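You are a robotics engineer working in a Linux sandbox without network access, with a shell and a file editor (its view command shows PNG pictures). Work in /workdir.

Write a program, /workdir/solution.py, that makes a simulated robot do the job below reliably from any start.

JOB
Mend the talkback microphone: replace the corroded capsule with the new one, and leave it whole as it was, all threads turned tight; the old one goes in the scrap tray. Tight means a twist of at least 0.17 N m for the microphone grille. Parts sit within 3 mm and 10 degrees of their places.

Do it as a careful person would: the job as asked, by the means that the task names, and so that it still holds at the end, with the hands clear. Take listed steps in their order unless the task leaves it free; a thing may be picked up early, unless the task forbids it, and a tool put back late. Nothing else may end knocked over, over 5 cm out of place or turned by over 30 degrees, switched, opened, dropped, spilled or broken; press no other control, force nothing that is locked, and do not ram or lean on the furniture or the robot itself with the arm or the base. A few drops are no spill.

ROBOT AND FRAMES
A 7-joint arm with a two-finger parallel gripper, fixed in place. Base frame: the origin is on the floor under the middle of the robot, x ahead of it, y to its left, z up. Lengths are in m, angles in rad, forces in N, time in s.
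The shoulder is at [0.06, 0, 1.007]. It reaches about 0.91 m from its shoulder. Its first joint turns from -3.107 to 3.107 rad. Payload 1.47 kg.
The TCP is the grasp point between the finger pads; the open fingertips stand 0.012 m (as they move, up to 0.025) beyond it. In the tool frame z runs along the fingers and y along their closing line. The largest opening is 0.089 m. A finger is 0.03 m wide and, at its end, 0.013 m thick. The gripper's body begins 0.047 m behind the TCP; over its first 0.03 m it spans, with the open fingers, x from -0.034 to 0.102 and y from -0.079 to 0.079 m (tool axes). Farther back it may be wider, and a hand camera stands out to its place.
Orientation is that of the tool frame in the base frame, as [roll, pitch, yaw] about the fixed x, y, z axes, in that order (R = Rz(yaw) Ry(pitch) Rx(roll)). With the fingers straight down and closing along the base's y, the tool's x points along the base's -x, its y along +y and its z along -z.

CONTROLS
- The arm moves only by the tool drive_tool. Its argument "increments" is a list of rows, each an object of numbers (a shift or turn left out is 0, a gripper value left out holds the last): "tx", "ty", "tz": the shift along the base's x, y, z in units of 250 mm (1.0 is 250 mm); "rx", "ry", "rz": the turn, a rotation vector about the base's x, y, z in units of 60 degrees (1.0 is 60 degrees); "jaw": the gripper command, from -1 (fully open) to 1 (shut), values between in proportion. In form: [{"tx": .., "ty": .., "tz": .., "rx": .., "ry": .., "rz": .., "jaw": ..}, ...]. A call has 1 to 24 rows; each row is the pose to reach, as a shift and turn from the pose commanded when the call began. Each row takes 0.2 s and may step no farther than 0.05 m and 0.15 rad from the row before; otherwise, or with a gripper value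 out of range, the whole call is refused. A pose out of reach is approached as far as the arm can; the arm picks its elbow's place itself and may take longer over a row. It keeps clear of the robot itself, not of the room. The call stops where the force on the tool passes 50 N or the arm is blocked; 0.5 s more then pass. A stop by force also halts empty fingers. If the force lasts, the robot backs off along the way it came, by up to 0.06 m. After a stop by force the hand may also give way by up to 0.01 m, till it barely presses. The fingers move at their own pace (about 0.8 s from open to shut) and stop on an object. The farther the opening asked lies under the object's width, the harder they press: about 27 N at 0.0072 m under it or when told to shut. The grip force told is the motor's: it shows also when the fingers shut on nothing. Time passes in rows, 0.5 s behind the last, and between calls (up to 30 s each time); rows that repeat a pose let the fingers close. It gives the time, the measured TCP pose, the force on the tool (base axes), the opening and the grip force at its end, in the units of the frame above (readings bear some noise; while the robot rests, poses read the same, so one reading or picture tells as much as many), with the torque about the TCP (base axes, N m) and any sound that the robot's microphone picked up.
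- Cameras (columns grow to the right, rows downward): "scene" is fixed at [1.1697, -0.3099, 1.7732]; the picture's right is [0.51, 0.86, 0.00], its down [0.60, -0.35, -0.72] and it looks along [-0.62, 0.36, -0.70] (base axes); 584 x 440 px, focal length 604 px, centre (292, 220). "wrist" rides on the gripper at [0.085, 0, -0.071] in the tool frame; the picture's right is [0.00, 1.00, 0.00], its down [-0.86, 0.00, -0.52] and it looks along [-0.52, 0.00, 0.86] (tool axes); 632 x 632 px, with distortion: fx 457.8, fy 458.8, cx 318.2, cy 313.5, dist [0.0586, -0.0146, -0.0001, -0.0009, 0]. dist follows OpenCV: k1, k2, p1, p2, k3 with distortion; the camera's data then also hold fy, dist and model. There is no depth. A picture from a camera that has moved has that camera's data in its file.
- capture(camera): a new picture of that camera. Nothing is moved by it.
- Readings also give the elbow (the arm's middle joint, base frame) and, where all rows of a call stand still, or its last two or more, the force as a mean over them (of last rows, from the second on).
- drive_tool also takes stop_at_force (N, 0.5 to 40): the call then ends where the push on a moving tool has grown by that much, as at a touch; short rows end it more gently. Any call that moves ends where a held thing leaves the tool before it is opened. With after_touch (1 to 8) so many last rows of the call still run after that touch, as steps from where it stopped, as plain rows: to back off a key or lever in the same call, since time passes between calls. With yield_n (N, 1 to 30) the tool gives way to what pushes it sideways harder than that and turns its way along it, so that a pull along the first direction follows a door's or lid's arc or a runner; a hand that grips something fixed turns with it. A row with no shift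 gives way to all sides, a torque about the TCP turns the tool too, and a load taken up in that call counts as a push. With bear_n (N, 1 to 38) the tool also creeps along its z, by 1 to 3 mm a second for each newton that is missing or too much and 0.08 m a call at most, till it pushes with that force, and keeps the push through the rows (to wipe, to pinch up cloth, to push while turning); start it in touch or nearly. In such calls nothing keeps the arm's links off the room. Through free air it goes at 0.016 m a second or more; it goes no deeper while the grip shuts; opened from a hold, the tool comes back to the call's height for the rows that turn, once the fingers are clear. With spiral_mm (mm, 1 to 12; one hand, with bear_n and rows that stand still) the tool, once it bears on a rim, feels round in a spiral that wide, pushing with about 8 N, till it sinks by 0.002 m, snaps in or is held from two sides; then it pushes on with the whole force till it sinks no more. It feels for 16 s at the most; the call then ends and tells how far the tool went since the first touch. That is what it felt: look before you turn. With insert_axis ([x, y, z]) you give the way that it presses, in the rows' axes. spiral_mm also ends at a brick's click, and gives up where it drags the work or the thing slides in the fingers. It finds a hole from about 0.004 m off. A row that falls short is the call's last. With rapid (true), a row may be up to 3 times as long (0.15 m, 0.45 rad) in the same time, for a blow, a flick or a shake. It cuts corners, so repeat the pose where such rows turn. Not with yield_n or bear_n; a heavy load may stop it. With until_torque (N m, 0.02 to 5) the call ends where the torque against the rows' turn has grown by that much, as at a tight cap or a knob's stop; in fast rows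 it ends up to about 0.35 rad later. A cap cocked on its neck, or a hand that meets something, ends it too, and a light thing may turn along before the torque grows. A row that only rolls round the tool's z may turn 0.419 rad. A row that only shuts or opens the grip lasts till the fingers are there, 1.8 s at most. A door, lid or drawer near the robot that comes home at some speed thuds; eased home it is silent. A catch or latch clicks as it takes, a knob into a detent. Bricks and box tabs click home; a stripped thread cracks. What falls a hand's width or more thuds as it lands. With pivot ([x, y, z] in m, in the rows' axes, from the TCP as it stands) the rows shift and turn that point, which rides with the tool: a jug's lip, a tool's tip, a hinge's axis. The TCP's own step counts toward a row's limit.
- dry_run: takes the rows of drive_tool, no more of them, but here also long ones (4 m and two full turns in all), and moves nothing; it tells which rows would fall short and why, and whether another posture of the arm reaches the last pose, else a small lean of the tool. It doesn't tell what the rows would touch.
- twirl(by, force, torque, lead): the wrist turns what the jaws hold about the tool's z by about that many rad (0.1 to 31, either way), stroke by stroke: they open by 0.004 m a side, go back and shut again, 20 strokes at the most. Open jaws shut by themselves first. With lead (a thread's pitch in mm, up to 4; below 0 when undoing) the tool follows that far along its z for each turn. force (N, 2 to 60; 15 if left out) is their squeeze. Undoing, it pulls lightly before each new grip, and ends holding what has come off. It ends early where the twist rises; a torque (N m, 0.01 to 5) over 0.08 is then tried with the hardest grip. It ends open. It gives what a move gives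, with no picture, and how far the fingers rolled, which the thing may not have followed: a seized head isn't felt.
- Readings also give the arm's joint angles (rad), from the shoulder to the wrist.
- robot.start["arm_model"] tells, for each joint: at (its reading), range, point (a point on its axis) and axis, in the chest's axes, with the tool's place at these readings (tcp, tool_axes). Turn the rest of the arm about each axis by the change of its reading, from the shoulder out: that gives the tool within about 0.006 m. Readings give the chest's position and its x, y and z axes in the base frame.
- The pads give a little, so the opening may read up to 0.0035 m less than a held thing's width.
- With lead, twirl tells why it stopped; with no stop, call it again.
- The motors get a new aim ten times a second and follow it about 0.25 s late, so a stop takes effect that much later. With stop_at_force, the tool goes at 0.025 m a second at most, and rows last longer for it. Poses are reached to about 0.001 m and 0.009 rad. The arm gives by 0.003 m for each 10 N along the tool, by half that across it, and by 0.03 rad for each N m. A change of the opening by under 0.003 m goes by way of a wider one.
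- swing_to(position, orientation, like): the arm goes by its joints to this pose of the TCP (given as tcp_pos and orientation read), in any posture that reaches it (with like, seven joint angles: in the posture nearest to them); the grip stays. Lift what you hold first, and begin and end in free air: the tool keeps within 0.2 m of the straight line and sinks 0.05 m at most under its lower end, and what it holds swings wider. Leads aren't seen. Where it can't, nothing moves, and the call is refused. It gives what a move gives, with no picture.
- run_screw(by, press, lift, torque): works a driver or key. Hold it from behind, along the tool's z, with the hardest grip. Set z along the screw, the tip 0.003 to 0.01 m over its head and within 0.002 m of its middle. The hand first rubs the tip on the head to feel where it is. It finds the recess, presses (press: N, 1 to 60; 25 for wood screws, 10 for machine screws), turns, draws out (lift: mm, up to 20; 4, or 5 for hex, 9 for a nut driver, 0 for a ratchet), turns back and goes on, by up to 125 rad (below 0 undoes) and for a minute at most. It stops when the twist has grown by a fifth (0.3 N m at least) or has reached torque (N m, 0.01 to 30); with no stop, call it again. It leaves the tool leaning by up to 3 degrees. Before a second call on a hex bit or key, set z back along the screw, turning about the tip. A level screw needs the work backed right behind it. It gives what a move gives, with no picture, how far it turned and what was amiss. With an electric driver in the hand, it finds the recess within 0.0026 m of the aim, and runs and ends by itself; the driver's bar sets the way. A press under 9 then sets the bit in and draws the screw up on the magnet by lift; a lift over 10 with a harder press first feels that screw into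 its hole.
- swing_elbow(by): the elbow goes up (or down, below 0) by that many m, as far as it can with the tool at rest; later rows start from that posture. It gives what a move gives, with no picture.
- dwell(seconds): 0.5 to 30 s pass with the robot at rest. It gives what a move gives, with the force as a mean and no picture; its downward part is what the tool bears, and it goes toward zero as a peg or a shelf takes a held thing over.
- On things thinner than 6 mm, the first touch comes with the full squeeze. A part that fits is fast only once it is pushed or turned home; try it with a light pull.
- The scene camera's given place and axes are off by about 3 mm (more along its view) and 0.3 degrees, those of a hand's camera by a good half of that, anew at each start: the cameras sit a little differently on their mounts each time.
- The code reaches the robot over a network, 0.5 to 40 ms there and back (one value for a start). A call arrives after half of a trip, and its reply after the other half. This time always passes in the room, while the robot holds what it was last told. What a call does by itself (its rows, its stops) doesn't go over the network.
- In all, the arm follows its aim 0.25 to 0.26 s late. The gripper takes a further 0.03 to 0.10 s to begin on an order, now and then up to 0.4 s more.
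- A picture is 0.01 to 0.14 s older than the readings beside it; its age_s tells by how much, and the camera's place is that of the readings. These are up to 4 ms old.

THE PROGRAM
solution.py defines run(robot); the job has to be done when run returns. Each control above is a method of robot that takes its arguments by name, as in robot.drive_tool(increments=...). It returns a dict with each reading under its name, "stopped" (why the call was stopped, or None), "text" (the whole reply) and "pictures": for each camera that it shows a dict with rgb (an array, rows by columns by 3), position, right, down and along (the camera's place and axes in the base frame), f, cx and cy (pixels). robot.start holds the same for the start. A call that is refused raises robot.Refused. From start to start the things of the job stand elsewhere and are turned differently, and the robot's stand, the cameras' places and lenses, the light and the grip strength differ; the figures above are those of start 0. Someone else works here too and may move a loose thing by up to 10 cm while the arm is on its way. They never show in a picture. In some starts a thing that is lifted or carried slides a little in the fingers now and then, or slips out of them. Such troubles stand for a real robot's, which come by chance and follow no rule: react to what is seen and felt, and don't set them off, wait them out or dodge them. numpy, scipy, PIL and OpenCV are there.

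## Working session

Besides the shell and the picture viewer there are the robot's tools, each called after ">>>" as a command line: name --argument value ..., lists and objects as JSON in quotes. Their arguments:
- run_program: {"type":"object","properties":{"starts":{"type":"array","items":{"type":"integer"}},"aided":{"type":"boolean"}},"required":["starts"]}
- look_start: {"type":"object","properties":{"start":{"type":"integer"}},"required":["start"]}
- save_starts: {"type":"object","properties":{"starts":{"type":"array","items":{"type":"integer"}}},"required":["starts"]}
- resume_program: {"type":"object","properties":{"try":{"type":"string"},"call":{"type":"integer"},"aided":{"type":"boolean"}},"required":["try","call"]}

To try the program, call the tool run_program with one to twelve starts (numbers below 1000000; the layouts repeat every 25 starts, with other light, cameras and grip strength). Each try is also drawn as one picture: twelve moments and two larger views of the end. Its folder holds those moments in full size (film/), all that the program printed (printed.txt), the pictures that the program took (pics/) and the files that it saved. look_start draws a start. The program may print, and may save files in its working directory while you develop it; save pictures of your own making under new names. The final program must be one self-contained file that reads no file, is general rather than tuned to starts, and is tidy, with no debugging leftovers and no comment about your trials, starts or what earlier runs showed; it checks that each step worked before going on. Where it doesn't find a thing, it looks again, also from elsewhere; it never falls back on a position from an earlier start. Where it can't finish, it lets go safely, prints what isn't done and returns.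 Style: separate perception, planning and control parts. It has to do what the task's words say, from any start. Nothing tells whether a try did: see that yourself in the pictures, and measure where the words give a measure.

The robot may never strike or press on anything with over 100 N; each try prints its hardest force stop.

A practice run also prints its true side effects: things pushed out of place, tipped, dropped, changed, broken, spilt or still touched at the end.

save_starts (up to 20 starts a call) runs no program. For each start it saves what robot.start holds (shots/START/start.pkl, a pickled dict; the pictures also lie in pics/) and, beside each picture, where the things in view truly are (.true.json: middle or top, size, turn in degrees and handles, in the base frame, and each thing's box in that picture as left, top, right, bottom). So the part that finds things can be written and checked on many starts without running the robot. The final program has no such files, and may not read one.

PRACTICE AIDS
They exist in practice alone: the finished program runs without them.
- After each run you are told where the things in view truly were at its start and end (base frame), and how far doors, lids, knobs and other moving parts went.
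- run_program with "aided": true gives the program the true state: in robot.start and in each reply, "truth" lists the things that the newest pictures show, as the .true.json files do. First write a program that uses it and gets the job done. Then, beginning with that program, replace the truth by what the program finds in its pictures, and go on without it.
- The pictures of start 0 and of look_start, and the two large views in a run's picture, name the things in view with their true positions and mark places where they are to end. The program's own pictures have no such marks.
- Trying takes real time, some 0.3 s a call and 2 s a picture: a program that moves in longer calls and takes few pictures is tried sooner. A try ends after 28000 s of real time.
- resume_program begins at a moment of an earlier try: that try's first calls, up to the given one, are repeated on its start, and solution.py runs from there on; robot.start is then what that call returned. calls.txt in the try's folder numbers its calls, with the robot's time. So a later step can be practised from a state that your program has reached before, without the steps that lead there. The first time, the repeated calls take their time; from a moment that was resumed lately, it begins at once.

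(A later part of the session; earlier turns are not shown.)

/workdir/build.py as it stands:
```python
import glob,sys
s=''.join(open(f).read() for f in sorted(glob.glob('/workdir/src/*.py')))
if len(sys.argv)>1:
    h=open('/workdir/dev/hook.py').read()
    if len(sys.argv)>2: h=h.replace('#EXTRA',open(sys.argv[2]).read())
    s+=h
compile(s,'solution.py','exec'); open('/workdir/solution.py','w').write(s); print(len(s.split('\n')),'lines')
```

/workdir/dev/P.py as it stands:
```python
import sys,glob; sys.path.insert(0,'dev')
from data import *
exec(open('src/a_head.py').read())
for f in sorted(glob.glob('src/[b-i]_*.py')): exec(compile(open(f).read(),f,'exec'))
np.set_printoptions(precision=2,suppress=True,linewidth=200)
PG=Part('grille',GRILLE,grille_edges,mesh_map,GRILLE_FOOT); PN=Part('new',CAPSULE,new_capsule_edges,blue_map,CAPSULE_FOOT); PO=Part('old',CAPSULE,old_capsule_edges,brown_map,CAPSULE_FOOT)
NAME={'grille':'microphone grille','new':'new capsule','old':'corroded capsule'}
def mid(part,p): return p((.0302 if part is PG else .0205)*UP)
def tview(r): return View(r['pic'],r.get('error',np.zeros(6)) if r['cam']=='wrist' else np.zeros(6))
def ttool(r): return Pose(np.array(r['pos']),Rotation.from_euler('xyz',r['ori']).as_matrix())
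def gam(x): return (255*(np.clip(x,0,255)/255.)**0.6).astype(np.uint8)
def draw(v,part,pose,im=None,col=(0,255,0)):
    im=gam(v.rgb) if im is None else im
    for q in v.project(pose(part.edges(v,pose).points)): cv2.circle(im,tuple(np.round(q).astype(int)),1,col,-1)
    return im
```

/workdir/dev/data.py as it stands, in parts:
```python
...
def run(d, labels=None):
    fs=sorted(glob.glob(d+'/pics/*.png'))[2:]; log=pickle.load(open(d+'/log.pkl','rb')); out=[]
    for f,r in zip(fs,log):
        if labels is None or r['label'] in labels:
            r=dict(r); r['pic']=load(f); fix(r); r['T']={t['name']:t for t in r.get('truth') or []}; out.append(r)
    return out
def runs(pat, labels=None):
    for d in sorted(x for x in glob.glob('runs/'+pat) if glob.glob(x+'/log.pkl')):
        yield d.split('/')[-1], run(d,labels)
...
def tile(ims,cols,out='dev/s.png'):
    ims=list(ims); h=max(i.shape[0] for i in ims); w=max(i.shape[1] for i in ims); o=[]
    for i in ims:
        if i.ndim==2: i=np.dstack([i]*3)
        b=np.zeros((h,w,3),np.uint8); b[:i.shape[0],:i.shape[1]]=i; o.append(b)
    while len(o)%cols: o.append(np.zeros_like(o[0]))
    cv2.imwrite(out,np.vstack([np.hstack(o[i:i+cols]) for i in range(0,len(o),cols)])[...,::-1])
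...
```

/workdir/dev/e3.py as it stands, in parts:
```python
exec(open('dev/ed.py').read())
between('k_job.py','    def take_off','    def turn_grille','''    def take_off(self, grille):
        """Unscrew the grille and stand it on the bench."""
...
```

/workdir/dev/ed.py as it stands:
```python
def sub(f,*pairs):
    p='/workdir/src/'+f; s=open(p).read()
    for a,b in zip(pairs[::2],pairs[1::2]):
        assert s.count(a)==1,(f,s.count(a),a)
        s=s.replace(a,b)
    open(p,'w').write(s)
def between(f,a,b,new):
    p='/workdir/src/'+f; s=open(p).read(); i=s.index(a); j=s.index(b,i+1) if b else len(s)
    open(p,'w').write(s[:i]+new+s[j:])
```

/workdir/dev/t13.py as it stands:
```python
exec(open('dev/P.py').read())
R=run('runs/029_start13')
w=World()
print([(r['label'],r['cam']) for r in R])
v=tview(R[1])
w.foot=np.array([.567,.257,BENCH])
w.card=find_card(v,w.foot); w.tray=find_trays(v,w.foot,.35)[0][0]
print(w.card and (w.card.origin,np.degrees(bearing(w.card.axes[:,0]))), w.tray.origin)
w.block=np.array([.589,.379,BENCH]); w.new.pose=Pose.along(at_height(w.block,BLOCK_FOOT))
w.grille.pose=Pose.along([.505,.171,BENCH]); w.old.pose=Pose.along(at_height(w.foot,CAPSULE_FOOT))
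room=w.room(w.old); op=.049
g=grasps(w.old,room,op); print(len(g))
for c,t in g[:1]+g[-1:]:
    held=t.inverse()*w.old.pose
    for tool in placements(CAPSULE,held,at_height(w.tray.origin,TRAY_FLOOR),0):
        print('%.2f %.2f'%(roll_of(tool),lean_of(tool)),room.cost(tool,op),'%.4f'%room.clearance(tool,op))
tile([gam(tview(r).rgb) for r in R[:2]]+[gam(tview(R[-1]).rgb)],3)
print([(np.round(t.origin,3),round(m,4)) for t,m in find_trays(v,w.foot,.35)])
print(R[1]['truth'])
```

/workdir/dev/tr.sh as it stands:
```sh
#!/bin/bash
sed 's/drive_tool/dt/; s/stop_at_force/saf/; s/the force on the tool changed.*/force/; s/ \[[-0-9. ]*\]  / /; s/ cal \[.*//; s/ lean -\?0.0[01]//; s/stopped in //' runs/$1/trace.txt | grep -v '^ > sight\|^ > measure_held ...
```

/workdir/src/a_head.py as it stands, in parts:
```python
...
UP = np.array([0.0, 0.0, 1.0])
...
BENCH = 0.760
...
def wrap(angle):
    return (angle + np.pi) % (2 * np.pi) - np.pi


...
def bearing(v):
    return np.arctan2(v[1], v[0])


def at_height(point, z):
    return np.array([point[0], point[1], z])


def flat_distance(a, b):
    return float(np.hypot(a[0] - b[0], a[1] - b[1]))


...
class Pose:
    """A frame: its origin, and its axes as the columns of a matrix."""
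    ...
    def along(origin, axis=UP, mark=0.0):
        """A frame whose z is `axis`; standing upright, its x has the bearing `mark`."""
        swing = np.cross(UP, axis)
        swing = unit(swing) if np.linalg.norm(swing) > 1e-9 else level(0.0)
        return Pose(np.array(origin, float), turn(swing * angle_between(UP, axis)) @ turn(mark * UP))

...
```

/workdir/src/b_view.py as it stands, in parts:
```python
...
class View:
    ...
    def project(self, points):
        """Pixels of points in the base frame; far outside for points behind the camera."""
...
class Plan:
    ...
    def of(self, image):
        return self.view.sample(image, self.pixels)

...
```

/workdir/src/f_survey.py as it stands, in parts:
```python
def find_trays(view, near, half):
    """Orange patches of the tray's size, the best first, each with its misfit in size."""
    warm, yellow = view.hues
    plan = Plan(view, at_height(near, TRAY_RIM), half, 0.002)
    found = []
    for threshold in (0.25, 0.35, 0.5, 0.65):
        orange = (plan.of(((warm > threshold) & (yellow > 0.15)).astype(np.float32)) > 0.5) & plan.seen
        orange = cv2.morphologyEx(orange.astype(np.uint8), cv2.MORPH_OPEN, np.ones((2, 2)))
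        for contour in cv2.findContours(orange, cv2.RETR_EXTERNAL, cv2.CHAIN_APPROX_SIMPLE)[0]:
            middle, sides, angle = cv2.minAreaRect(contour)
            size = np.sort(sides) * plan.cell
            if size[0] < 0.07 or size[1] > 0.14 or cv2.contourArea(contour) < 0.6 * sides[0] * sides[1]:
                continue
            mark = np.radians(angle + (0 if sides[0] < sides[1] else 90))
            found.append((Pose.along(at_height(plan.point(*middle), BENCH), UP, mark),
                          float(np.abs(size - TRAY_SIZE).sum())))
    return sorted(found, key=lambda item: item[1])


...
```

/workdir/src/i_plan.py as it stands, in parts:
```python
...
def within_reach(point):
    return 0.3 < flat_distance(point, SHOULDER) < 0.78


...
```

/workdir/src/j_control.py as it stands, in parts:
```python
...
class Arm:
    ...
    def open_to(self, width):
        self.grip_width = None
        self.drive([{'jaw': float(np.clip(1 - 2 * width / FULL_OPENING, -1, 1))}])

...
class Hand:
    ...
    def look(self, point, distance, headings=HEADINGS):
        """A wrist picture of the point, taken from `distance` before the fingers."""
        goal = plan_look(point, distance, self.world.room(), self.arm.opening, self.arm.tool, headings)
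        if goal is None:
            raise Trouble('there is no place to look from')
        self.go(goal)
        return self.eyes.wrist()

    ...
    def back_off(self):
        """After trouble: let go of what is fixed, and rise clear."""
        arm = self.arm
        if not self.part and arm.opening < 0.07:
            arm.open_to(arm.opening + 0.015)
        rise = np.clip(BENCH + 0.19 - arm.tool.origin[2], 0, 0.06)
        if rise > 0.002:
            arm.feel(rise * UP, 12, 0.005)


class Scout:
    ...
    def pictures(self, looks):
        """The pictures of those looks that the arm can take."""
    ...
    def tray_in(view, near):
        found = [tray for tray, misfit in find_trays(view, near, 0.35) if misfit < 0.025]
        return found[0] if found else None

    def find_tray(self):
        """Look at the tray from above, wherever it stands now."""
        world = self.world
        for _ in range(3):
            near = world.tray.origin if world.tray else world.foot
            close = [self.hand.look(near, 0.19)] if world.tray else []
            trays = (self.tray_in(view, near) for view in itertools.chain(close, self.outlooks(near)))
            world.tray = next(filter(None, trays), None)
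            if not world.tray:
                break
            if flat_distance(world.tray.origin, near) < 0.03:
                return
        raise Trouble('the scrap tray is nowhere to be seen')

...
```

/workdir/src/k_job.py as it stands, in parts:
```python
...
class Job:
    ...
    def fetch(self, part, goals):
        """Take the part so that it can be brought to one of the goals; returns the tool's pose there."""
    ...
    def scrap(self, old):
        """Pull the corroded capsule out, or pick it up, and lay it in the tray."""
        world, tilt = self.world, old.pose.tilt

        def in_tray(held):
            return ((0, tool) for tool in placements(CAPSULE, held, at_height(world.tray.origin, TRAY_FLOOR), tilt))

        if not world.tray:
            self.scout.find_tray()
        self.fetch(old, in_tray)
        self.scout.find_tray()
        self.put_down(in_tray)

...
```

```bash
cd /workdir && python3 - <<'E'
exec(open('dev/ed.py').read())
sub('src/f_survey.py',"""    found = []
    for threshold in (0.25, 0.35, 0.5, 0.65):
        orange = (plan.of(((warm > threshold) & (yellow > 0.15)).astype(np.float32)) > 0.5) & plan.seen
""","""    amber = (yellow > 0.15) & (yellow < warm + 0.1)
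    found = []
    for threshold in (0.25, 0.35, 0.5, 0.65):
        orange = (plan.of((amber & (warm > threshold)).astype(np.float32)) > 0.5) & plan.seen
""")
sub('src/j_control.py',"""        found = [tray for tray, misfit in find_trays(view, near, 0.35) if misfit < 0.025]""","""        found = [tray for tray, misfit in find_trays(view, near, 0.35) if misfit < 0.025 and within_reach(tray.origin)]""")
E
cat > dev/ttray2.py <<'E'
exec(open('dev/P.py').read())
E=[];miss=[]
for name,R in runs('0[12]*'):
    for k,r in enumerate(R):
        if 'scrap tray' not in r['T'] or r['label'] not in('survey','scrap','search'): continue
        if r['cam']=='wrist' and r['pos'][2]<.93: continue
        t=r['T']['scrap tray']; c=np.array(t['centre']); v=tview(r)
        f=[a for a,m in find_trays(v,c,.45) if m<.025]
        if not f: miss.append((name,k+2,r['cam'][0],r['label'][:3]));continue
        e=flat_distance(f[0].origin,c); dy=abs(np.degrees(wrap(2*(bearing(f[0].axes[:,0])-np.radians(t['yaw']-90)))/2))
        E.append((e*1000,dy))
        if e>.01: print(name,k+2,r['cam'],r['label'],e)
print(len(E),np.percentile(E,[50,90,99,100],axis=0)); print(len(miss),[m for m in miss if m[3]=='scr'])
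E
python3 dev/ttray2.py; python3 dev/t13.py | head -40 | tr '\n' ';'
```

```text
016_start12 4 wrist survey 0.01140175425099139
016_start12 7 wrist survey 0.01140175425099139
016_start12 10 wrist survey 0.01140175425099139
016_start12 13 wrist survey 0.01140175425099139
016_start12 16 wrist survey 0.01202271277634352
016_start12 19 wrist survey 0.01140175425099139
016_start21 4 wrist survey 0.013009431244104088
016_start22 2 scene survey 0.01135174002593913
016_start22 4 wrist survey 0.01096705750650787
016_start22 5 scene survey 0.011530693482878156
016_start22 7 wrist survey 0.010765535950205945
016_start22 10 wrist survey 0.01071416682437272
016_start22 11 scene survey 0.01135174002593913
016_start22 13 wrist survey 0.010606597402003978
016_start22 14 scene survey 0.011946792633438784
016_start22 16 wrist survey 0.01031906098435123
016_start22 19 wrist survey 0.010298963939996367
017_start0 4 wrist survey 0.011180339887498945
017_start0 8 wrist scrap 0.011045361017187257
017_start12 4 wrist survey 0.01140175425099139
017_start18 4 wrist survey 0.012574904610367357
017_start22 2 scene survey 0.01135174002593913
017_start22 4 wrist survey 0.010049875621120927
017_start22 5 scene survey 0.011471631452277652
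017_start22 7 wrist survey 0.010027807093497048
017_start22 8 scene survey 0.011530693482878156
017_start22 10 wrist survey 0.010380672310052514
017_start22 11 scene survey 0.011471631452277652
017_start22 13 wrist survey 0.01013189407993779
017_start22 16 wrist survey 0.010199497702132127
017_start22 19 wrist survey 0.010547102986847476
017_start4 8 wrist scrap 0.013061017893945533
018_start14 4 wrist survey 0.013152946437965917
018_start14 44 wrist search 0.021095023109729005
018_start19 4 wrist survey 0.010434589555014834
018_start19 8 wrist scrap 0.010824024295918711
018_start22 2 scene survey 0.01135174002593913
018_start22 4 wrist survey 0.01071580086062903
018_start4 8 wrist scrap 0.015569573199190574
019_start14 4 wrist survey 0.01188769987306481
019_start18 4 wrist survey 0.011558919005734298
019_start18 14 wrist search 0.010548282372255835
019_start22 2 scene survey 0.01135174002593913
019_start22 4 wrist survey 0.010266261544988383
019_start23 2 scene survey 0.011778450004732419
019_start23 4 wrist survey 0.011401754250991393
019_start23 8 wrist scrap 0.01064941831489838
019_start24 4 wrist survey 0.010379864023645428
027_start1 8 wrist scrap 0.013689884137234138
027_start14 4 wrist survey 0.01279882296339865
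027_start18 4 wrist survey 0.012174256626792206
027_start6 8 wrist scrap 0.012165525060596477
029_start11 4 wrist survey 0.013447211854871478
029_start11 8 wrist scrap 0.014212670403551893
029_start13 3 wrist survey 0.42080042775643667
029_start13 4 wrist survey 0.01189336475311803
029_start17 4 wrist survey 0.010098294494581127
029_start20 2 scene survey 0.01347867577904285
029_start20 4 wrist survey 0.011543938158165509
029_start7 4 wrist survey 0.010093621559200587
029_start7 8 wrist scrap 0.011264955829655955
029_start8 8 wrist scrap 0.010049875621120885
210 [[  6.73  89.38]
 [ 11.53  89.81]
 [ 15.45  89.99]
 [420.8   90.  ]]
77 [('016_start21', 8, 'w', 'scr'), ('017_start12', 8, 'w', 'scr'), ('017_start18', 8, 'w', 'scr'), ('018_start10', 8, 'w', 'scr'), ('018_start14', 8, 'w', 'scr'), ('018_start18', 8, 'w', 'scr'), ('019_start14', 13, 'w', 'scr'), ('019_start15', 8, 'w', 'scr'), ('019_start18', 8, 'w', 'scr'), ('019_start22', 8, 'w', 'scr'), ('027_start14', 8, 'w', 'scr'), ('027_start18', 8, 'w', 'scr'), ('027_start3', 8, 'w', 'scr'), ('027_start5', 12, 'w', 'scr'), ('029_start16', 8, 'w', 'scr'), ('029_start17', 8, 'w', 'scr'), ('029_start20', 8, 'w', 'scr'), ('029_start5', 8, 'w', 'scr'), ('029_start9', 8, 'w', 'scr')]
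[('survey', 'scene'), ('survey', 'wrist'), ('survey', 'wrist'), ('survey', 'wrist'), ('take_off', 'wrist'), ('take_off', 'wrist')];(array([0.65, 0.12, 0.76]), np.float64(-0.39771668817895484)) [0.87 0.33 0.76];118;5.90 0.00 inf 0.0000;6.07 0.00 inf 0.0000;6.25 0.00 inf 0.0000;0.14 0.00 inf 0.0000;0.31 0.00 inf 0.0000;0.49 0.00 inf 0.0000;0.66 0.00 inf 0.0000;0.84 0.00 inf 0.0000;1.01 0.00 inf 0.0000;1.18 0.00 inf 0.0000;1.36 0.00 inf 0.0000;1.53 0.00 inf 0.0000;1.71 0.00 inf 0.0000;1.88 0.00 inf 0.0000;2.06 0.00 inf 0.0000;2.23 0.00 inf 0.0000;2.41 0.00 inf 0.0000;2.58 0.00 inf 0.0000;2.75 0.00 inf 0.0000;2.93 0.00 inf 0.0000;3.10 0.00 inf 0.0000;3.28 0.00 inf 0.0000;3.45 0.00 inf 0.0000;3.63 0.00 inf 0.0000;3.80 0.00 inf 0.0000;3.98 0.00 inf 0.0000;4.15 0.00 inf 0.0000;4.33 0.00 inf 0.0000;4.50 0.00 inf 0.0000;4.67 0.00 inf 0.0000;4.85 0.00 inf 0.0000;5.02 0.00 inf 0.0000;5.20 0.00 inf 0.0000;5.37 0.00 inf 0.0000;5.55 0.00 inf 0.0000;5.72 0.00 inf 0.0000;5.95 -0.60 inf 0.0115;Traceback (most recent call last):
  File "<stdin>", line 2, in <module>
  File "<string>", line 2, in sub
FileNotFoundError: [Errno 2] No such file or directory: '/workdir/src/src/f_survey.py'
```

```bash
cd /workdir && cat dev/ed.py && python3 - <<'E'
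exec(open('dev/ed.py').read())
sub('f_survey.py',"""    found = []
    for threshold in (0.25, 0.35, 0.5, 0.65):
        orange = (plan.of(((warm > threshold) & (yellow > 0.15)).astype(np.float32)) > 0.5) & plan.seen
""","""    amber = (yellow > 0.15) & (yellow < warm + 0.1)
    found = []
    for threshold in (0.25, 0.35, 0.5, 0.65):
        orange = (plan.of((amber & (warm > threshold)).astype(np.float32)) > 0.5) & plan.seen
""")
sub('j_control.py',"""        found = [tray for tray, misfit in find_trays(view, near, 0.35) if misfit < 0.025]""","""        found = [tray for tray, misfit in find_trays(view, near, 0.35) if misfit < 0.025 and within_reach(tray.origin)]""")
E
cat > dev/x.py <<'E'
exec(open('dev/P.py').read())
ims=[]
for n in ['027_start14','027_start18','027_start3','029_start16','029_start17','029_start20','029_start9','029_start11']:
    r=run('runs/'+n)[6]; v=tview(r); t=r['T']['scrap tray']; c=np.array(t['centre'])
    im=gam(v.rgb).copy()
    P=Pose.along(at_height(c,BENCH),UP,np.radians(t['yaw']))
    for z in (0,.026):
        q=v.project(P(np.array([[.045,.05,z],[-.045,.05,z],[-.045,-.05,z],[.045,-.05,z]]))); cv2.polylines(im,[q.astype(np.int32)],True,(0,255,0),1)
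    print(n,[(round(flat_distance(a.origin,c),3),round(m,3)) for a,m in find_trays(v,c,.35)])
    ims.append(cv2.resize(im,None,fx=.7,fy=.7))
tile(ims,4)
E
python3 dev/x.py; grep -c pic runs/029_start16/trace.txt; dev/tr.sh 029_start16 | sed -n '/== scrap/,/== plug/p'
```

```text
def sub(f,*pairs):
    p='/workdir/src/'+f; s=open(p).read()
    for a,b in zip(pairs[::2],pairs[1::2]):
        assert s.count(a)==1,(f,s.count(a),a)
        s=s.replace(a,b)
    open(p,'w').write(s)
def between(f,a,b,new):
    p='/workdir/src/'+f; s=open(p).read(); i=s.index(a); j=s.index(b,i+1) if b else len(s)
    open(p,'w').write(s[:i]+new+s[j:])
027_start14 []
027_start18 []
027_start3 []
029_start16 []
029_start17 []
029_start20 []
029_start9 []
029_start11 [(0.014, 0.014), (0.014, 0.014), (0.014, 0.014), (0.014, 0.014)]
20
== scrap corroded capsule
   120 dt 1  [714.  247.4 849.7] roll 3.13 F [-0.6, 0.3, 1.0] Tz 0.03 w 0.0491   
   124 dt 9  [606.2 159.  941.9] roll 2.68 F [-0.6, -0.1, 0.4] Tz -0.02 w 0.0491 
   126 dt 8 {'saf': 8} [642.7 172.8 946.1] roll 2.68 F [-0.2, 0.1, 0.4] Tz -0.02 w 0.0491 
 > confirm corroded capsule
   pic 8
 < sight_microphone [643.8 171.3] err [-0.2 -0.7]
 < confirm at [644. 171. 857.] tilt 0.1 err [-0.3 -0.9 -0.1] tilt* 0 dyaw 169
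   128 dt 1  [643.4 172.6 945.8] roll 2.68 F [0.4, 0.1, 0.4] Tz 0.01 w 0.0491   
   130 dt 10 {'saf': 6} [643.6 171.  898.9] roll 2.68 F [0.2, -0.4, 0.3] Tz 0.01 w 0.0491 
   131 dt 1  [643.6 171.3 898.9] roll 2.68 F [0.5, 1.3, -0.6] Tz 0.0 w 0.027  pop 
   133 dt 6 {'saf': 20} [643.4 170.5 911.9] roll 2.68 F [1.0, 0.6, -0.2] Tz 0.0 w 0.027 
   wrench [ 0.6 -0.  -0.3] -0.015
   138 dt 10 {'saf': 8} [643.7 170.6 950.8] roll 2.68 F [0.7, 0.6, -0.6] Tz 0.0 w 0.027 
   140 dt 9  [659.1  19.8 951.2] roll 2.76 F [0.5, -1.0, -0.1] Tz 0.01 w 0.027 
   141 dt 1 {'saf': 8} [658.3  20.9 950. ] roll 2.76 F [0.3, -0.5, -0.4] Tz 0.0 w 0.027   
   pic 9
   144 dt 9  [656.4  17.  950.6] roll 1.89 F [0.2, -0.4, -0.9] Tz 0.0 w 0.027 
   149 dt 22 {'saf': 8} [656.8  17.  840.5] roll 1.89 F [0.1, -0.1, 0.1] Tz 0.0 w 0.027 
   150 dt 2 {'saf': 8} [657.   17.2 830.1] roll 1.89 F [0.0, -0.2, 0.1] Tz 0.02 w 0.027   
   151 dt 1  [656.3  16.9 820.8] roll 1.90 F [0.1, 1.1, -0.4] Tz 0.01 w 0.027   
   153 dt 13 {'saf': 3} [657.   16.5 805.8] roll 1.90 F [-0.1, -0.2, -0.6] Tz 0.01 w 0.027 row 10: force
   154 dt 1  [657.   16.5 805.7] roll 1.90 F [0.6, -0.2, -0.2] Tz -0.01 w 0.045   
   157 dt 10 {'saf': 9} [656.4  15.9 855.8] roll 1.90 F [0.5, 0.4, 0.9] Tz 0.02 w 0.045 
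 > confirm corroded capsule
   pic 10
 < confirm at [657.  16. 764.] tilt 0.1 err [-0.1 -0.8  0.8] tilt* 0 dyaw 171
== plug_in new capsule
```

View /workdir/dev/s.png

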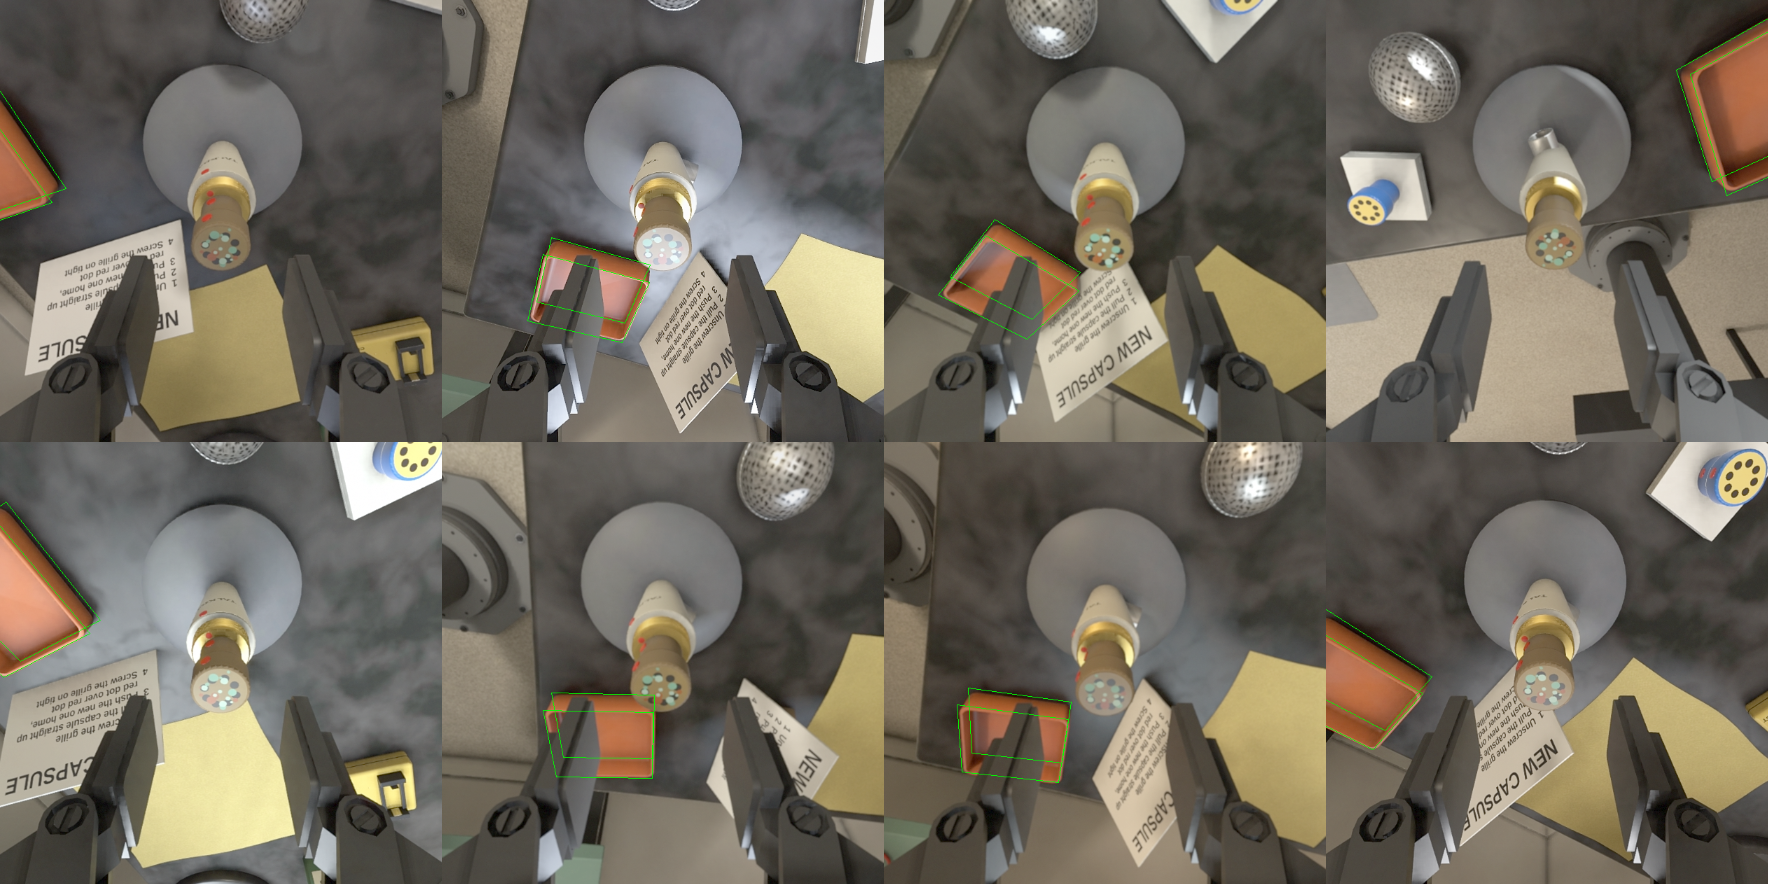

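```bash
cd /workdir && python3 - <<'E'
exec(open('dev/ed.py').read())
sub('j_control.py',"""            close = [self.hand.look(near, 0.19)] if world.tray else []
            trays""","""            close = self.pictures([partial(self.hand.look, near, 0.19)] if world.tray else [])
            trays""")
sub('k_job.py',"""        if not world.tray:
            self.scout.find_tray()
        self.fetch(old, in_tray)""","""        self.scout.find_tray()
        self.fetch(old, in_tray)""")
sub('j_control.py',"""        if not self.part and arm.opening < 0.07:
            arm.open_to(arm.opening + 0.015)""","""        if not self.part and arm.opening < 0.07:
            arm.open_to(arm.opening + 0.015)""")
E
python3 dev/ttray2.py | tail -8 | cut -c1-200; python3 dev/t13.py | sed -n '2,40p' | tr '\n' ';'; python3 build.py dev
```

```text
029_start7 4 wrist survey 0.010093621559200587
029_start7 8 wrist scrap 0.011264955829655955
029_start8 8 wrist scrap 0.010049875621120885
210 [[ 6.57 89.38]
 [11.53 89.81]
 [14.17 89.99]
 [21.1  90.  ]]
77 [('016_start21', 8, 'w', 'scr'), ('017_start12', 8, 'w', 'scr'), ('017_start18', 8, 'w', 'scr'), ('018_start10', 8, 'w', 'scr'), ('018_start14', 8, 'w', 'scr'), ('018_start18', 8, 'w', 'scr'), ('01
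(array([0.65, 0.12, 0.76]), np.float64(-0.39771668817895484)) [0.54 0.08 0.76];118;6.11 0.00 inf 0.0058;0.00 0.00 inf 0.0050;0.18 0.00 inf 0.0038;0.35 0.00 inf 0.0039;0.53 0.00 1.4761207375138738 0.0052;0.70 0.00 1.227325311891876 0.0077;0.87 0.00 1.0247896606499851 0.0098;1.05 0.00 1.1073408038515435 0.0089;1.22 0.00 1.0654664482449232 0.0093;1.40 0.00 0.91960869302159 0.0108;1.57 0.00 0.9974806748534342 0.0100;1.75 0.00 1.118202995694962 0.0088;1.92 0.00 1.1130544908528133 0.0089;2.10 0.00 0.991371144323323 0.0101;2.27 0.00 1.3193269224503306 0.0068;2.45 0.00 1.5208950404544297 0.0048;2.62 0.00 1.586855201417409 0.0041;2.79 0.00 1.5489583075872286 0.0045;2.97 0.00 1.416487340423508 0.0058;3.14 0.00 1.4954735941001207 0.0050;3.32 0.00 inf 0.0038;3.49 0.00 inf 0.0039;3.67 0.00 1.4761207375138738 0.0052;3.84 0.00 1.2273253118918808 0.0077;4.02 0.00 1.0247896606499851 0.0098;4.19 0.00 1.1073408038515336 0.0089;4.37 0.00 1.065466448244912 0.0093;4.54 0.00 0.91960869302159 0.0108;4.71 0.00 0.9974806748534342 0.0100;4.89 0.00 1.1182029956949506 0.0088;5.06 0.00 1.1130544908528104 0.0089;5.24 0.00 0.9913711443233308 0.0101;5.41 0.00 1.3193269224503321 0.0068;5.59 0.00 1.5208950404544297 0.0048;5.76 0.00 1.586855201417409 0.0041;5.94 0.00 inf 0.0045;6.15 -0.60 inf 0.0059;2100 lines
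```

>>> run_program --starts '[13,0,4,10,12,15,19,21,22,23,24]' --aided true

```text
start 13: the program ran to its end; ended at 365 s after 248 calls; force stops 0; side effects: none; picture: runs/030_start13/film.png
truly, at the start (base frame, m): talkback microphone middle [0.567, 0.257, 0.812], turned -78.0 degrees; new capsule middle [0.589, 0.379, 0.786], turned -66.0 degrees; microphone grille middle [0.567, 0.257, 0.884], turned -78.0 degrees; talk scrap top [0.543, 0.079, 0.764], turned -87.0 degrees; scrap tray middle [0.543, 0.079, 0.773], turned -87.0 degrees
truly, at the end (base frame, m): talkback microphone middle [0.567, 0.257, 0.812], turned -78.0 degrees; microphone grille middle [0.567, 0.257, 0.884], turned 4.0 degrees; corroded capsule middle [0.545, 0.082, 0.784], turned -122.0 degrees; talk scrap top [0.544, 0.079, 0.764], turned -87.0 degrees; white capsule block middle [0.589, 0.379, 0.767], turned -86.0 degrees; scrap tray middle [0.544, 0.079, 0.773], turned -87.0 degrees; tester key middle [0.888, 0.315, 0.782], slid to -0.0 (shut 0.0, open 0.002); duster middle [0.862, 0.142, 0.76]; battery tester middle [0.9, 0.34, 0.775], turned 0.0 degrees
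truly, parts that move: tester key slides from 0 (shut) to 2 (open) mm: -0 at the start, -0 to -0 on the way, -0 at the end; charger switch turns from -12 (shut) to 12 (open) degrees: -12 at the start, -12 to -12 on the way, -12 at the end
surve take_ scrap plug_ put_o screw T 0.28 turned 18.8 sim 365 cpu 18 pics 21

start 0: the program ran to its end; ended at 469 s after 282 calls; force stops 0; side effects: none; picture: runs/030_start0/film.png
truly, at the start (base frame, m): talkback microphone middle [0.57, 0.253, 0.812], turned -106.0 degrees; new capsule middle [0.547, 0.399, 0.786], turned -32.0 degrees; microphone grille middle [0.57, 0.253, 0.884], turned -106.0 degrees; talk scrap top [0.53, 0.109, 0.764], turned -88.0 degrees
truly, at the end (base frame, m): talkback microphone middle [0.57, 0.254, 0.812], turned -106.0 degrees; microphone grille middle [0.57, 0.254, 0.884], turned -103.0 degrees; corroded capsule middle [0.532, 0.112, 0.784], turned -66.0 degrees; talk scrap top [0.53, 0.109, 0.764], turned -88.0 degrees; white capsule block middle [0.547, 0.399, 0.767], turned -52.0 degrees; scrap tray middle [0.53, 0.109, 0.773], turned -88.0 degrees; tester key middle [0.838, 0.315, 0.782], slid to -0.0 (shut 0.0, open 0.002); duster middle [0.812, 0.142, 0.76]; battery tester middle [0.85, 0.34, 0.775], turned 0.0 degrees; charger switch middle [0.828, 0.528, 0.789], turned to -12.0 degrees (shut -12.0, open 12.0)
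truly, parts that move: spring contact slides from 0 (shut) to 3 (open) mm: -0 at the start, -0 to -0 on the way, -0 at the end; tester key slides from 0 (shut) to 2 (open) mm: -0 at the start, -0 to -0 on the way, -0 at the end; charger switch turns from -12 (shut) to 12 (open) degrees: -12 at the start, -12 to -12 on the way, -12 at the end
Trouble: the grille is not where it was
surve take_ scrap plug_ put_o searc put_o screw T 0.27 turned 18.6 sim 469 cpu 40 pics 28

start 4: the program ran to its end; ended at 433 s after 286 calls; force stops 0; side effects: none; picture: runs/030_start4/film.png
truly, at the start (base frame, m): talkback microphone middle [0.703, 0.213, 0.812], turned -63.0 degrees; new capsule middle [0.725, 0.385, 0.786], turned -53.0 degrees; microphone grille middle [0.703, 0.213, 0.884], turned -63.0 degrees; talk scrap top [0.689, 0.035, 0.764], turned -105.0 degrees; scrap tray middle [0.689, 0.035, 0.773], turned -105.0 degrees
truly, at the end (base frame, m): talkback microphone middle [0.704, 0.213, 0.812], turned -63.0 degrees; microphone grille middle [0.704, 0.213, 0.884], turned 24.0 degrees; corroded capsule middle [0.691, 0.039, 0.784], turned -83.0 degrees; talk scrap top [0.689, 0.035, 0.764], turned -105.0 degrees; white capsule block middle [0.725, 0.385, 0.767], turned -73.0 degrees; scrap tray middle [0.689, 0.035, 0.773], turned -105.0 degrees; duster middle [0.962, 0.092, 0.76]
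truly, parts that move: tester key slides from 0 (shut) to 2 (open) mm: -0 at the start, -0 to -0 on the way, -0 at the end; spring contact slides from 0 (shut) to 3 (open) mm: -0 at the start, -0 to -0 on the way, -0 at the end; charger switch turns from -12 (shut) to 12 (open) degrees: -12 at the start, -12 to -12 on the way, -12 at the end
Trouble: the grille is not where it was
surve take_ scrap plug_ put_o searc put_o screw T 0.24 turned 18.8 sim 433 cpu 35 pics 25

start 10: the program ran to its end; ended at 373 s after 254 calls; force stops 0; side effects: none; picture: runs/030_start10/film.png
truly, at the start (base frame, m): talkback microphone middle [0.234, 0.518, 0.812], turned -26.0 degrees; new capsule middle [0.136, 0.677, 0.786], turned -24.0 degrees; microphone grille middle [0.234, 0.518, 0.884], turned -26.0 degrees; talk scrap top [0.352, 0.392, 0.764], turned -36.0 degrees
truly, at the end (base frame, m): talkback microphone middle [0.235, 0.518, 0.812], turned -27.0 degrees; microphone grille middle [0.235, 0.518, 0.884], turned 1.0 degrees; corroded capsule middle [0.353, 0.396, 0.784], turned -26.0 degrees; talk scrap top [0.352, 0.392, 0.764], turned -36.0 degrees; scrap tray middle [0.352, 0.392, 0.773], turned -36.0 degrees; white capsule block middle [0.136, 0.677, 0.767], turned -44.0 degrees; spring contact middle [0.357, 0.809, 0.787], slid to -0.0 (shut 0.0, open 0.003); duster middle [0.509, 0.639, 0.76]; battery tester middle [0.396, 0.806, 0.775], turned 45.0 degrees
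truly, parts that move: spring contact slides from 0 (shut) to 3 (open) mm: -0 at the start, -0 to -0 on the way, -0 at the end; tester key slides from 0 (shut) to 2 (open) mm: -0 at the start, -0 to -0 on the way, -0 at the end; charger switch turns from -12 (shut) to 12 (open) degrees: -12 at the start, -12 to -12 on the way, -12 at the end
surve take_ scrap plug_ put_o screw T 0.28 turned 18.7 sim 373 cpu 17 pics 21

start 12: the program ran to its end; ended at 359 s after 244 calls; force stops 0; side effects: none; picture: runs/030_start12/film.png
truly, at the start (base frame, m): talkback microphone middle [0.545, 0.153, 0.812], turned -72.0 degrees; new capsule middle [0.694, 0.26, 0.786], turned -70.0 degrees; microphone grille middle [0.545, 0.153, 0.884], turned -72.0 degrees; talk scrap top [0.53, -0.001, 0.764], turned -91.0 degrees
truly, at the end (base frame, m): talkback microphone middle [0.545, 0.153, 0.812], turned -72.0 degrees; microphone grille middle [0.545, 0.153, 0.884], turned -18.0 degrees; corroded capsule middle [0.532, 0.004, 0.784], turned -92.0 degrees; talk scrap top [0.53, -0.001, 0.764], turned -91.0 degrees; scrap tray middle [0.53, -0.001, 0.773], turned -91.0 degrees; white capsule block middle [0.694, 0.26, 0.767], turned -90.0 degrees; tester key middle [0.888, 0.215, 0.782], slid to -0.0 (shut 0.0, open 0.002); duster middle [0.862, 0.042, 0.76]; battery tester middle [0.9, 0.24, 0.775], turned 0.0 degrees
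truly, parts that move: tester key slides from 0 (shut) to 2 (open) mm: -0 at the start, -0 to -0 on the way, -0 at the end; charger switch turns from -12 (shut) to 12 (open) degrees: -12 at the start, -12 to -12 on the way, -12 at the end; spring contact slides from 0 (shut) to 3 (open) mm: -0 at the start, -0 to -0 on the way, -0 at the end
surve take_ scrap plug_ put_o screw T 0.28 turned 18.6 sim 359 cpu 20 pics 21

start 15: the program ran to its end; ended at 373 s after 247 calls; force stops 0; side effects: none; picture: runs/030_start15/film.png
truly, at the start (base frame, m): talkback microphone middle [0.21, 0.531, 0.812], turned -33.0 degrees; new capsule middle [0.151, 0.649, 0.786], turned -14.0 degrees; microphone grille middle [0.21, 0.531, 0.884], turned -33.0 degrees; talk scrap top [0.346, 0.398, 0.764], turned -30.0 degrees; scrap tray middle [0.346, 0.398, 0.773], turned -30.0 degrees
truly, at the end (base frame, m): talkback microphone middle [0.21, 0.531, 0.812], turned -33.0 degrees; microphone grille middle [0.21, 0.531, 0.884], turned 44.0 degrees; corroded capsule middle [0.346, 0.401, 0.784], turned -53.0 degrees; talk scrap top [0.346, 0.399, 0.764], turned -30.0 degrees; white capsule block middle [0.151, 0.649, 0.767], turned -34.0 degrees; scrap tray middle [0.346, 0.399, 0.773], turned -30.0 degrees; tester key middle [0.405, 0.78, 0.782], slid to -0.0 (shut 0.0, open 0.002); duster middle [0.509, 0.639, 0.76]; battery tester middle [0.396, 0.806, 0.775], turned 45.0 degrees
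truly, parts that move: tester key slides from 0 (shut) to 2 (open) mm: -0 at the start, -0 to -0 on the way, -0 at the end; charger switch turns from -12 (shut) to 12 (open) degrees: -12 at the start, -12 to -12 on the way, -12 at the end
surve take_ scrap plug_ put_o screw T 0.26 turned 18.9 sim 373 cpu 18 pics 21

start 19: the program ran to its end; ended at 468 s after 337 calls; force stops 0; side effects: none; picture: runs/030_start19/film.png
truly, at the start (base frame, m): talkback microphone middle [0.243, 0.48, 0.812], turned -57.0 degrees; new capsule middle [0.159, 0.613, 0.786], turned 3.0 degrees; microphone grille middle [0.243, 0.48, 0.884], turned -57.0 degrees; talk scrap top [0.319, 0.301, 0.764], turned -53.0 degrees; white capsule block middle [0.159, 0.613, 0.767], turned -17.0 degrees; scrap tray middle [0.319, 0.301, 0.773], turned -53.0 degrees
truly, at the end (base frame, m): talkback microphone middle [0.243, 0.48, 0.812], turned -57.0 degrees; microphone grille middle [0.243, 0.48, 0.884], turned 8.0 degrees; corroded capsule middle [0.32, 0.303, 0.784], turned -97.0 degrees; talk scrap top [0.319, 0.301, 0.764], turned -53.0 degrees; white capsule block middle [0.159, 0.613, 0.767], turned -17.0 degrees; scrap tray middle [0.319, 0.301, 0.773], turned -53.0 degrees; duster middle [0.509, 0.568, 0.76]
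truly, parts that move: spring contact slides from 0 (shut) to 3 (open) mm: -0 at the start, -0 to -0 on the way, -0 at the end; tester key slides from 0 (shut) to 2 (open) mm: -0 at the start, -0 to -0 on the way, -0 at the end; charger switch turns from -12 (shut) to 12 (open) degrees: -12 at the start, -12 to -12 on the way, -12 at the end
Trouble: the grille is not where it was
surve take_ scrap plug_ plug_ put_o searc put_o screw T 0.26 turned 18.7 sim 468 cpu 28 pics 31

start 21: the program ran to its end; ended at 399 s after 263 calls; force stops 0; side effects: none; picture: runs/030_start21/film.png
truly, at the start (base frame, m): talkback microphone middle [0.566, 0.257, 0.812], turned -38.0 degrees; new capsule middle [0.644, 0.159, 0.786], turned 0.0 degrees; microphone grille middle [0.566, 0.257, 0.884], turned -38.0 degrees; talk scrap top [0.571, 0.052, 0.764], turned -50.0 degrees; scrap tray middle [0.571, 0.052, 0.773], turned -50.0 degrees
truly, at the end (base frame, m): talkback microphone middle [0.566, 0.258, 0.812], turned -38.0 degrees; microphone grille middle [0.566, 0.258, 0.884], turned 52.0 degrees; corroded capsule middle [0.572, 0.055, 0.784], turned -58.0 degrees; talk scrap top [0.571, 0.052, 0.764], turned -50.0 degrees; white capsule block middle [0.644, 0.159, 0.767], turned -20.0 degrees; tester key middle [0.759, 0.356, 0.782], slid to -0.0 (shut 0.0, open 0.002); scrap tray middle [0.571, 0.052, 0.773], turned -50.0 degrees; battery tester middle [0.75, 0.382, 0.775], turned 45.0 degrees; charger switch middle [0.601, 0.499, 0.789], turned to -12.0 degrees (shut -12.0, open 12.0); duster middle [0.863, 0.214, 0.76]; battery charger middle [0.601, 0.573, 0.778], turned 45.0 degrees; rechargeable battery middle [0.417,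 0.601, 0.767], turned 41.0 degrees
truly, parts that move: spring contact slides from 0 (shut) to 3 (open) mm: -0 at the start, -0 to -0 on the way, -0 at the end; charger switch turns from -12 (shut) to 12 (open) degrees: -12 at the start, -12 to -12 on the way, -12 at the end; tester key slides from 0 (shut) to 2 (open) mm: -0 at the start, -0 to -0 on the way, -0 at the end
surve take_ scrap plug_ put_o screw T 0.25 turned 19.0 sim 399 cpu 24 pics 21

start 22: the program ran to its end; ended at 352 s after 227 calls; force stops 0; side effects: none; picture: runs/030_start22/film.png
truly, at the start (base frame, m): talkback microphone middle [0.69, 0.262, 0.812], turned -83.0 degrees; new capsule middle [0.618, 0.415, 0.786], turned -47.0 degrees; microphone grille middle [0.69, 0.262, 0.884], turned -83.0 degrees; talk scrap top [0.625, 0.095, 0.764], turned -68.0 degrees; scrap tray middle [0.625, 0.095, 0.773], turned -68.0 degrees
truly, at the end (base frame, m): talkback microphone middle [0.69, 0.262, 0.812], turned -84.0 degrees; microphone grille middle [0.69, 0.262, 0.884], turned 40.0 degrees; corroded capsule middle [0.626, 0.099, 0.784], turned -104.0 degrees; talk scrap top [0.625, 0.095, 0.764], turned -68.0 degrees; white capsule block middle [0.618, 0.415, 0.767], turned -67.0 degrees; scrap tray middle [0.625, 0.095, 0.773], turned -68.0 degrees; duster middle [0.912, 0.142, 0.76]; battery tester middle [0.95, 0.34, 0.775], turned 0.0 degrees; charger switch middle [0.928, 0.528, 0.789], turned to -12.0 degrees (shut -12.0, open 12.0)
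truly, parts that move: tester key slides from 0 (shut) to 2 (open) mm: -0 at the start, -0 to -0 on the way, -0 at the end; charger switch turns from -12 (shut) to 12 (open) degrees: -12 at the start, -12 to -12 on the way, -12 at the end; spring contact slides from 0 (shut) to 3 (open) mm: -0 at the start, -0 to -0 on the way, -0 at the end
surve take_ scrap plug_ put_o screw T 0.26 turned 18.6 sim 352 cpu 19 pics 21

start 23: the program ran to its end; ended at 355 s after 236 calls; force stops 0; side effects: none; picture: runs/030_start23/film.png
truly, at the start (base frame, m): talkback microphone middle [0.567, 0.166, 0.812], turned -70.0 degrees; new capsule middle [0.623, 0.301, 0.786], turned -79.0 degrees; microphone grille middle [0.567, 0.166, 0.884], turned -70.0 degrees; talk scrap top [0.59, 0.004, 0.764], turned -88.0 degrees; scrap tray middle [0.59, 0.004, 0.773], turned -88.0 degrees
truly, at the end (base frame, m): talkback microphone middle [0.567, 0.167, 0.812], turned -70.0 degrees; microphone grille middle [0.567, 0.167, 0.884], turned 23.0 degrees; corroded capsule middle [0.593, 0.008, 0.784], turned -120.0 degrees; talk scrap top [0.591, 0.004, 0.764], turned -88.0 degrees; white capsule block middle [0.623, 0.301, 0.767], turned -99.0 degrees; scrap tray middle [0.591, 0.004, 0.773], turned -88.0 degrees; tester key middle [0.888, 0.215, 0.782], slid to -0.0 (shut 0.0, open 0.002); duster middle [0.862, 0.042, 0.76]; battery tester middle [0.9, 0.24, 0.775], turned 0.0 degrees; charger switch middle [0.878, 0.428, 0.789], turned to -12.0 degrees (shut -12.0, open 12.0)
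truly, parts that move: tester key slides from 0 (shut) to 2 (open) mm: -0 at the start, -0 to -0 on the way, -0 at the end; charger switch turns from -12 (shut) to 12 (open) degrees: -12 at the start, -12 to -12 on the way, -12 at the end; spring contact slides from 0 (shut) to 3 (open) mm: -0 at the start, -0 to -0 on the way, -0 at the end
surve take_ scrap plug_ put_o screw T 0.28 turned 18.8 sim 356 cpu 18 pics 21

start 24: the program ran to its end; ended at 402 s after 268 calls; force stops 0; side effects: none; picture: runs/030_start24/film.png
truly, at the start (base frame, m): talkback microphone middle [0.505, 0.277, 0.812], turned -76.0 degrees; new capsule middle [0.424, 0.42, 0.786], turned -56.0 degrees; microphone grille middle [0.505, 0.277, 0.884], turned -76.0 degrees; talk scrap top [0.481, 0.122, 0.764], turned -113.0 degrees; scrap tray middle [0.481, 0.122, 0.773], turned -113.0 degrees; white capsule block middle [0.424, 0.42, 0.767], turned -76.0 degrees
truly, at the end (base frame, m): talkback microphone middle [0.505, 0.277, 0.812], turned -76.0 degrees; microphone grille middle [0.505, 0.277, 0.884], turned -40.0 degrees; corroded capsule middle [0.483, 0.125, 0.784], turned -99.0 degrees; talk scrap top [0.481, 0.123, 0.764], turned -113.0 degrees; scrap tray middle [0.481, 0.123, 0.773], turned -113.0 degrees; white capsule block middle [0.424, 0.42, 0.767], turned -75.0 degrees
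truly, parts that move: tester key slides from 0 (shut) to 2 (open) mm: -0 at the start, -0 to -0 on the way, -0 at the end; spring contact slides from 0 (shut) to 3 (open) mm: -0 at the start, -0 to -0 on the way, -0 at the end; charger switch turns from -12 (shut) to 12 (open) degrees: -12 at the start, -12 to -12 on the way, -12 at the end
Trouble: the grille is not where it was
surve take_ scrap plug_ put_o searc put_o screw T 0.30 turned 18.6 sim 402 cpu 30 pics 25
```

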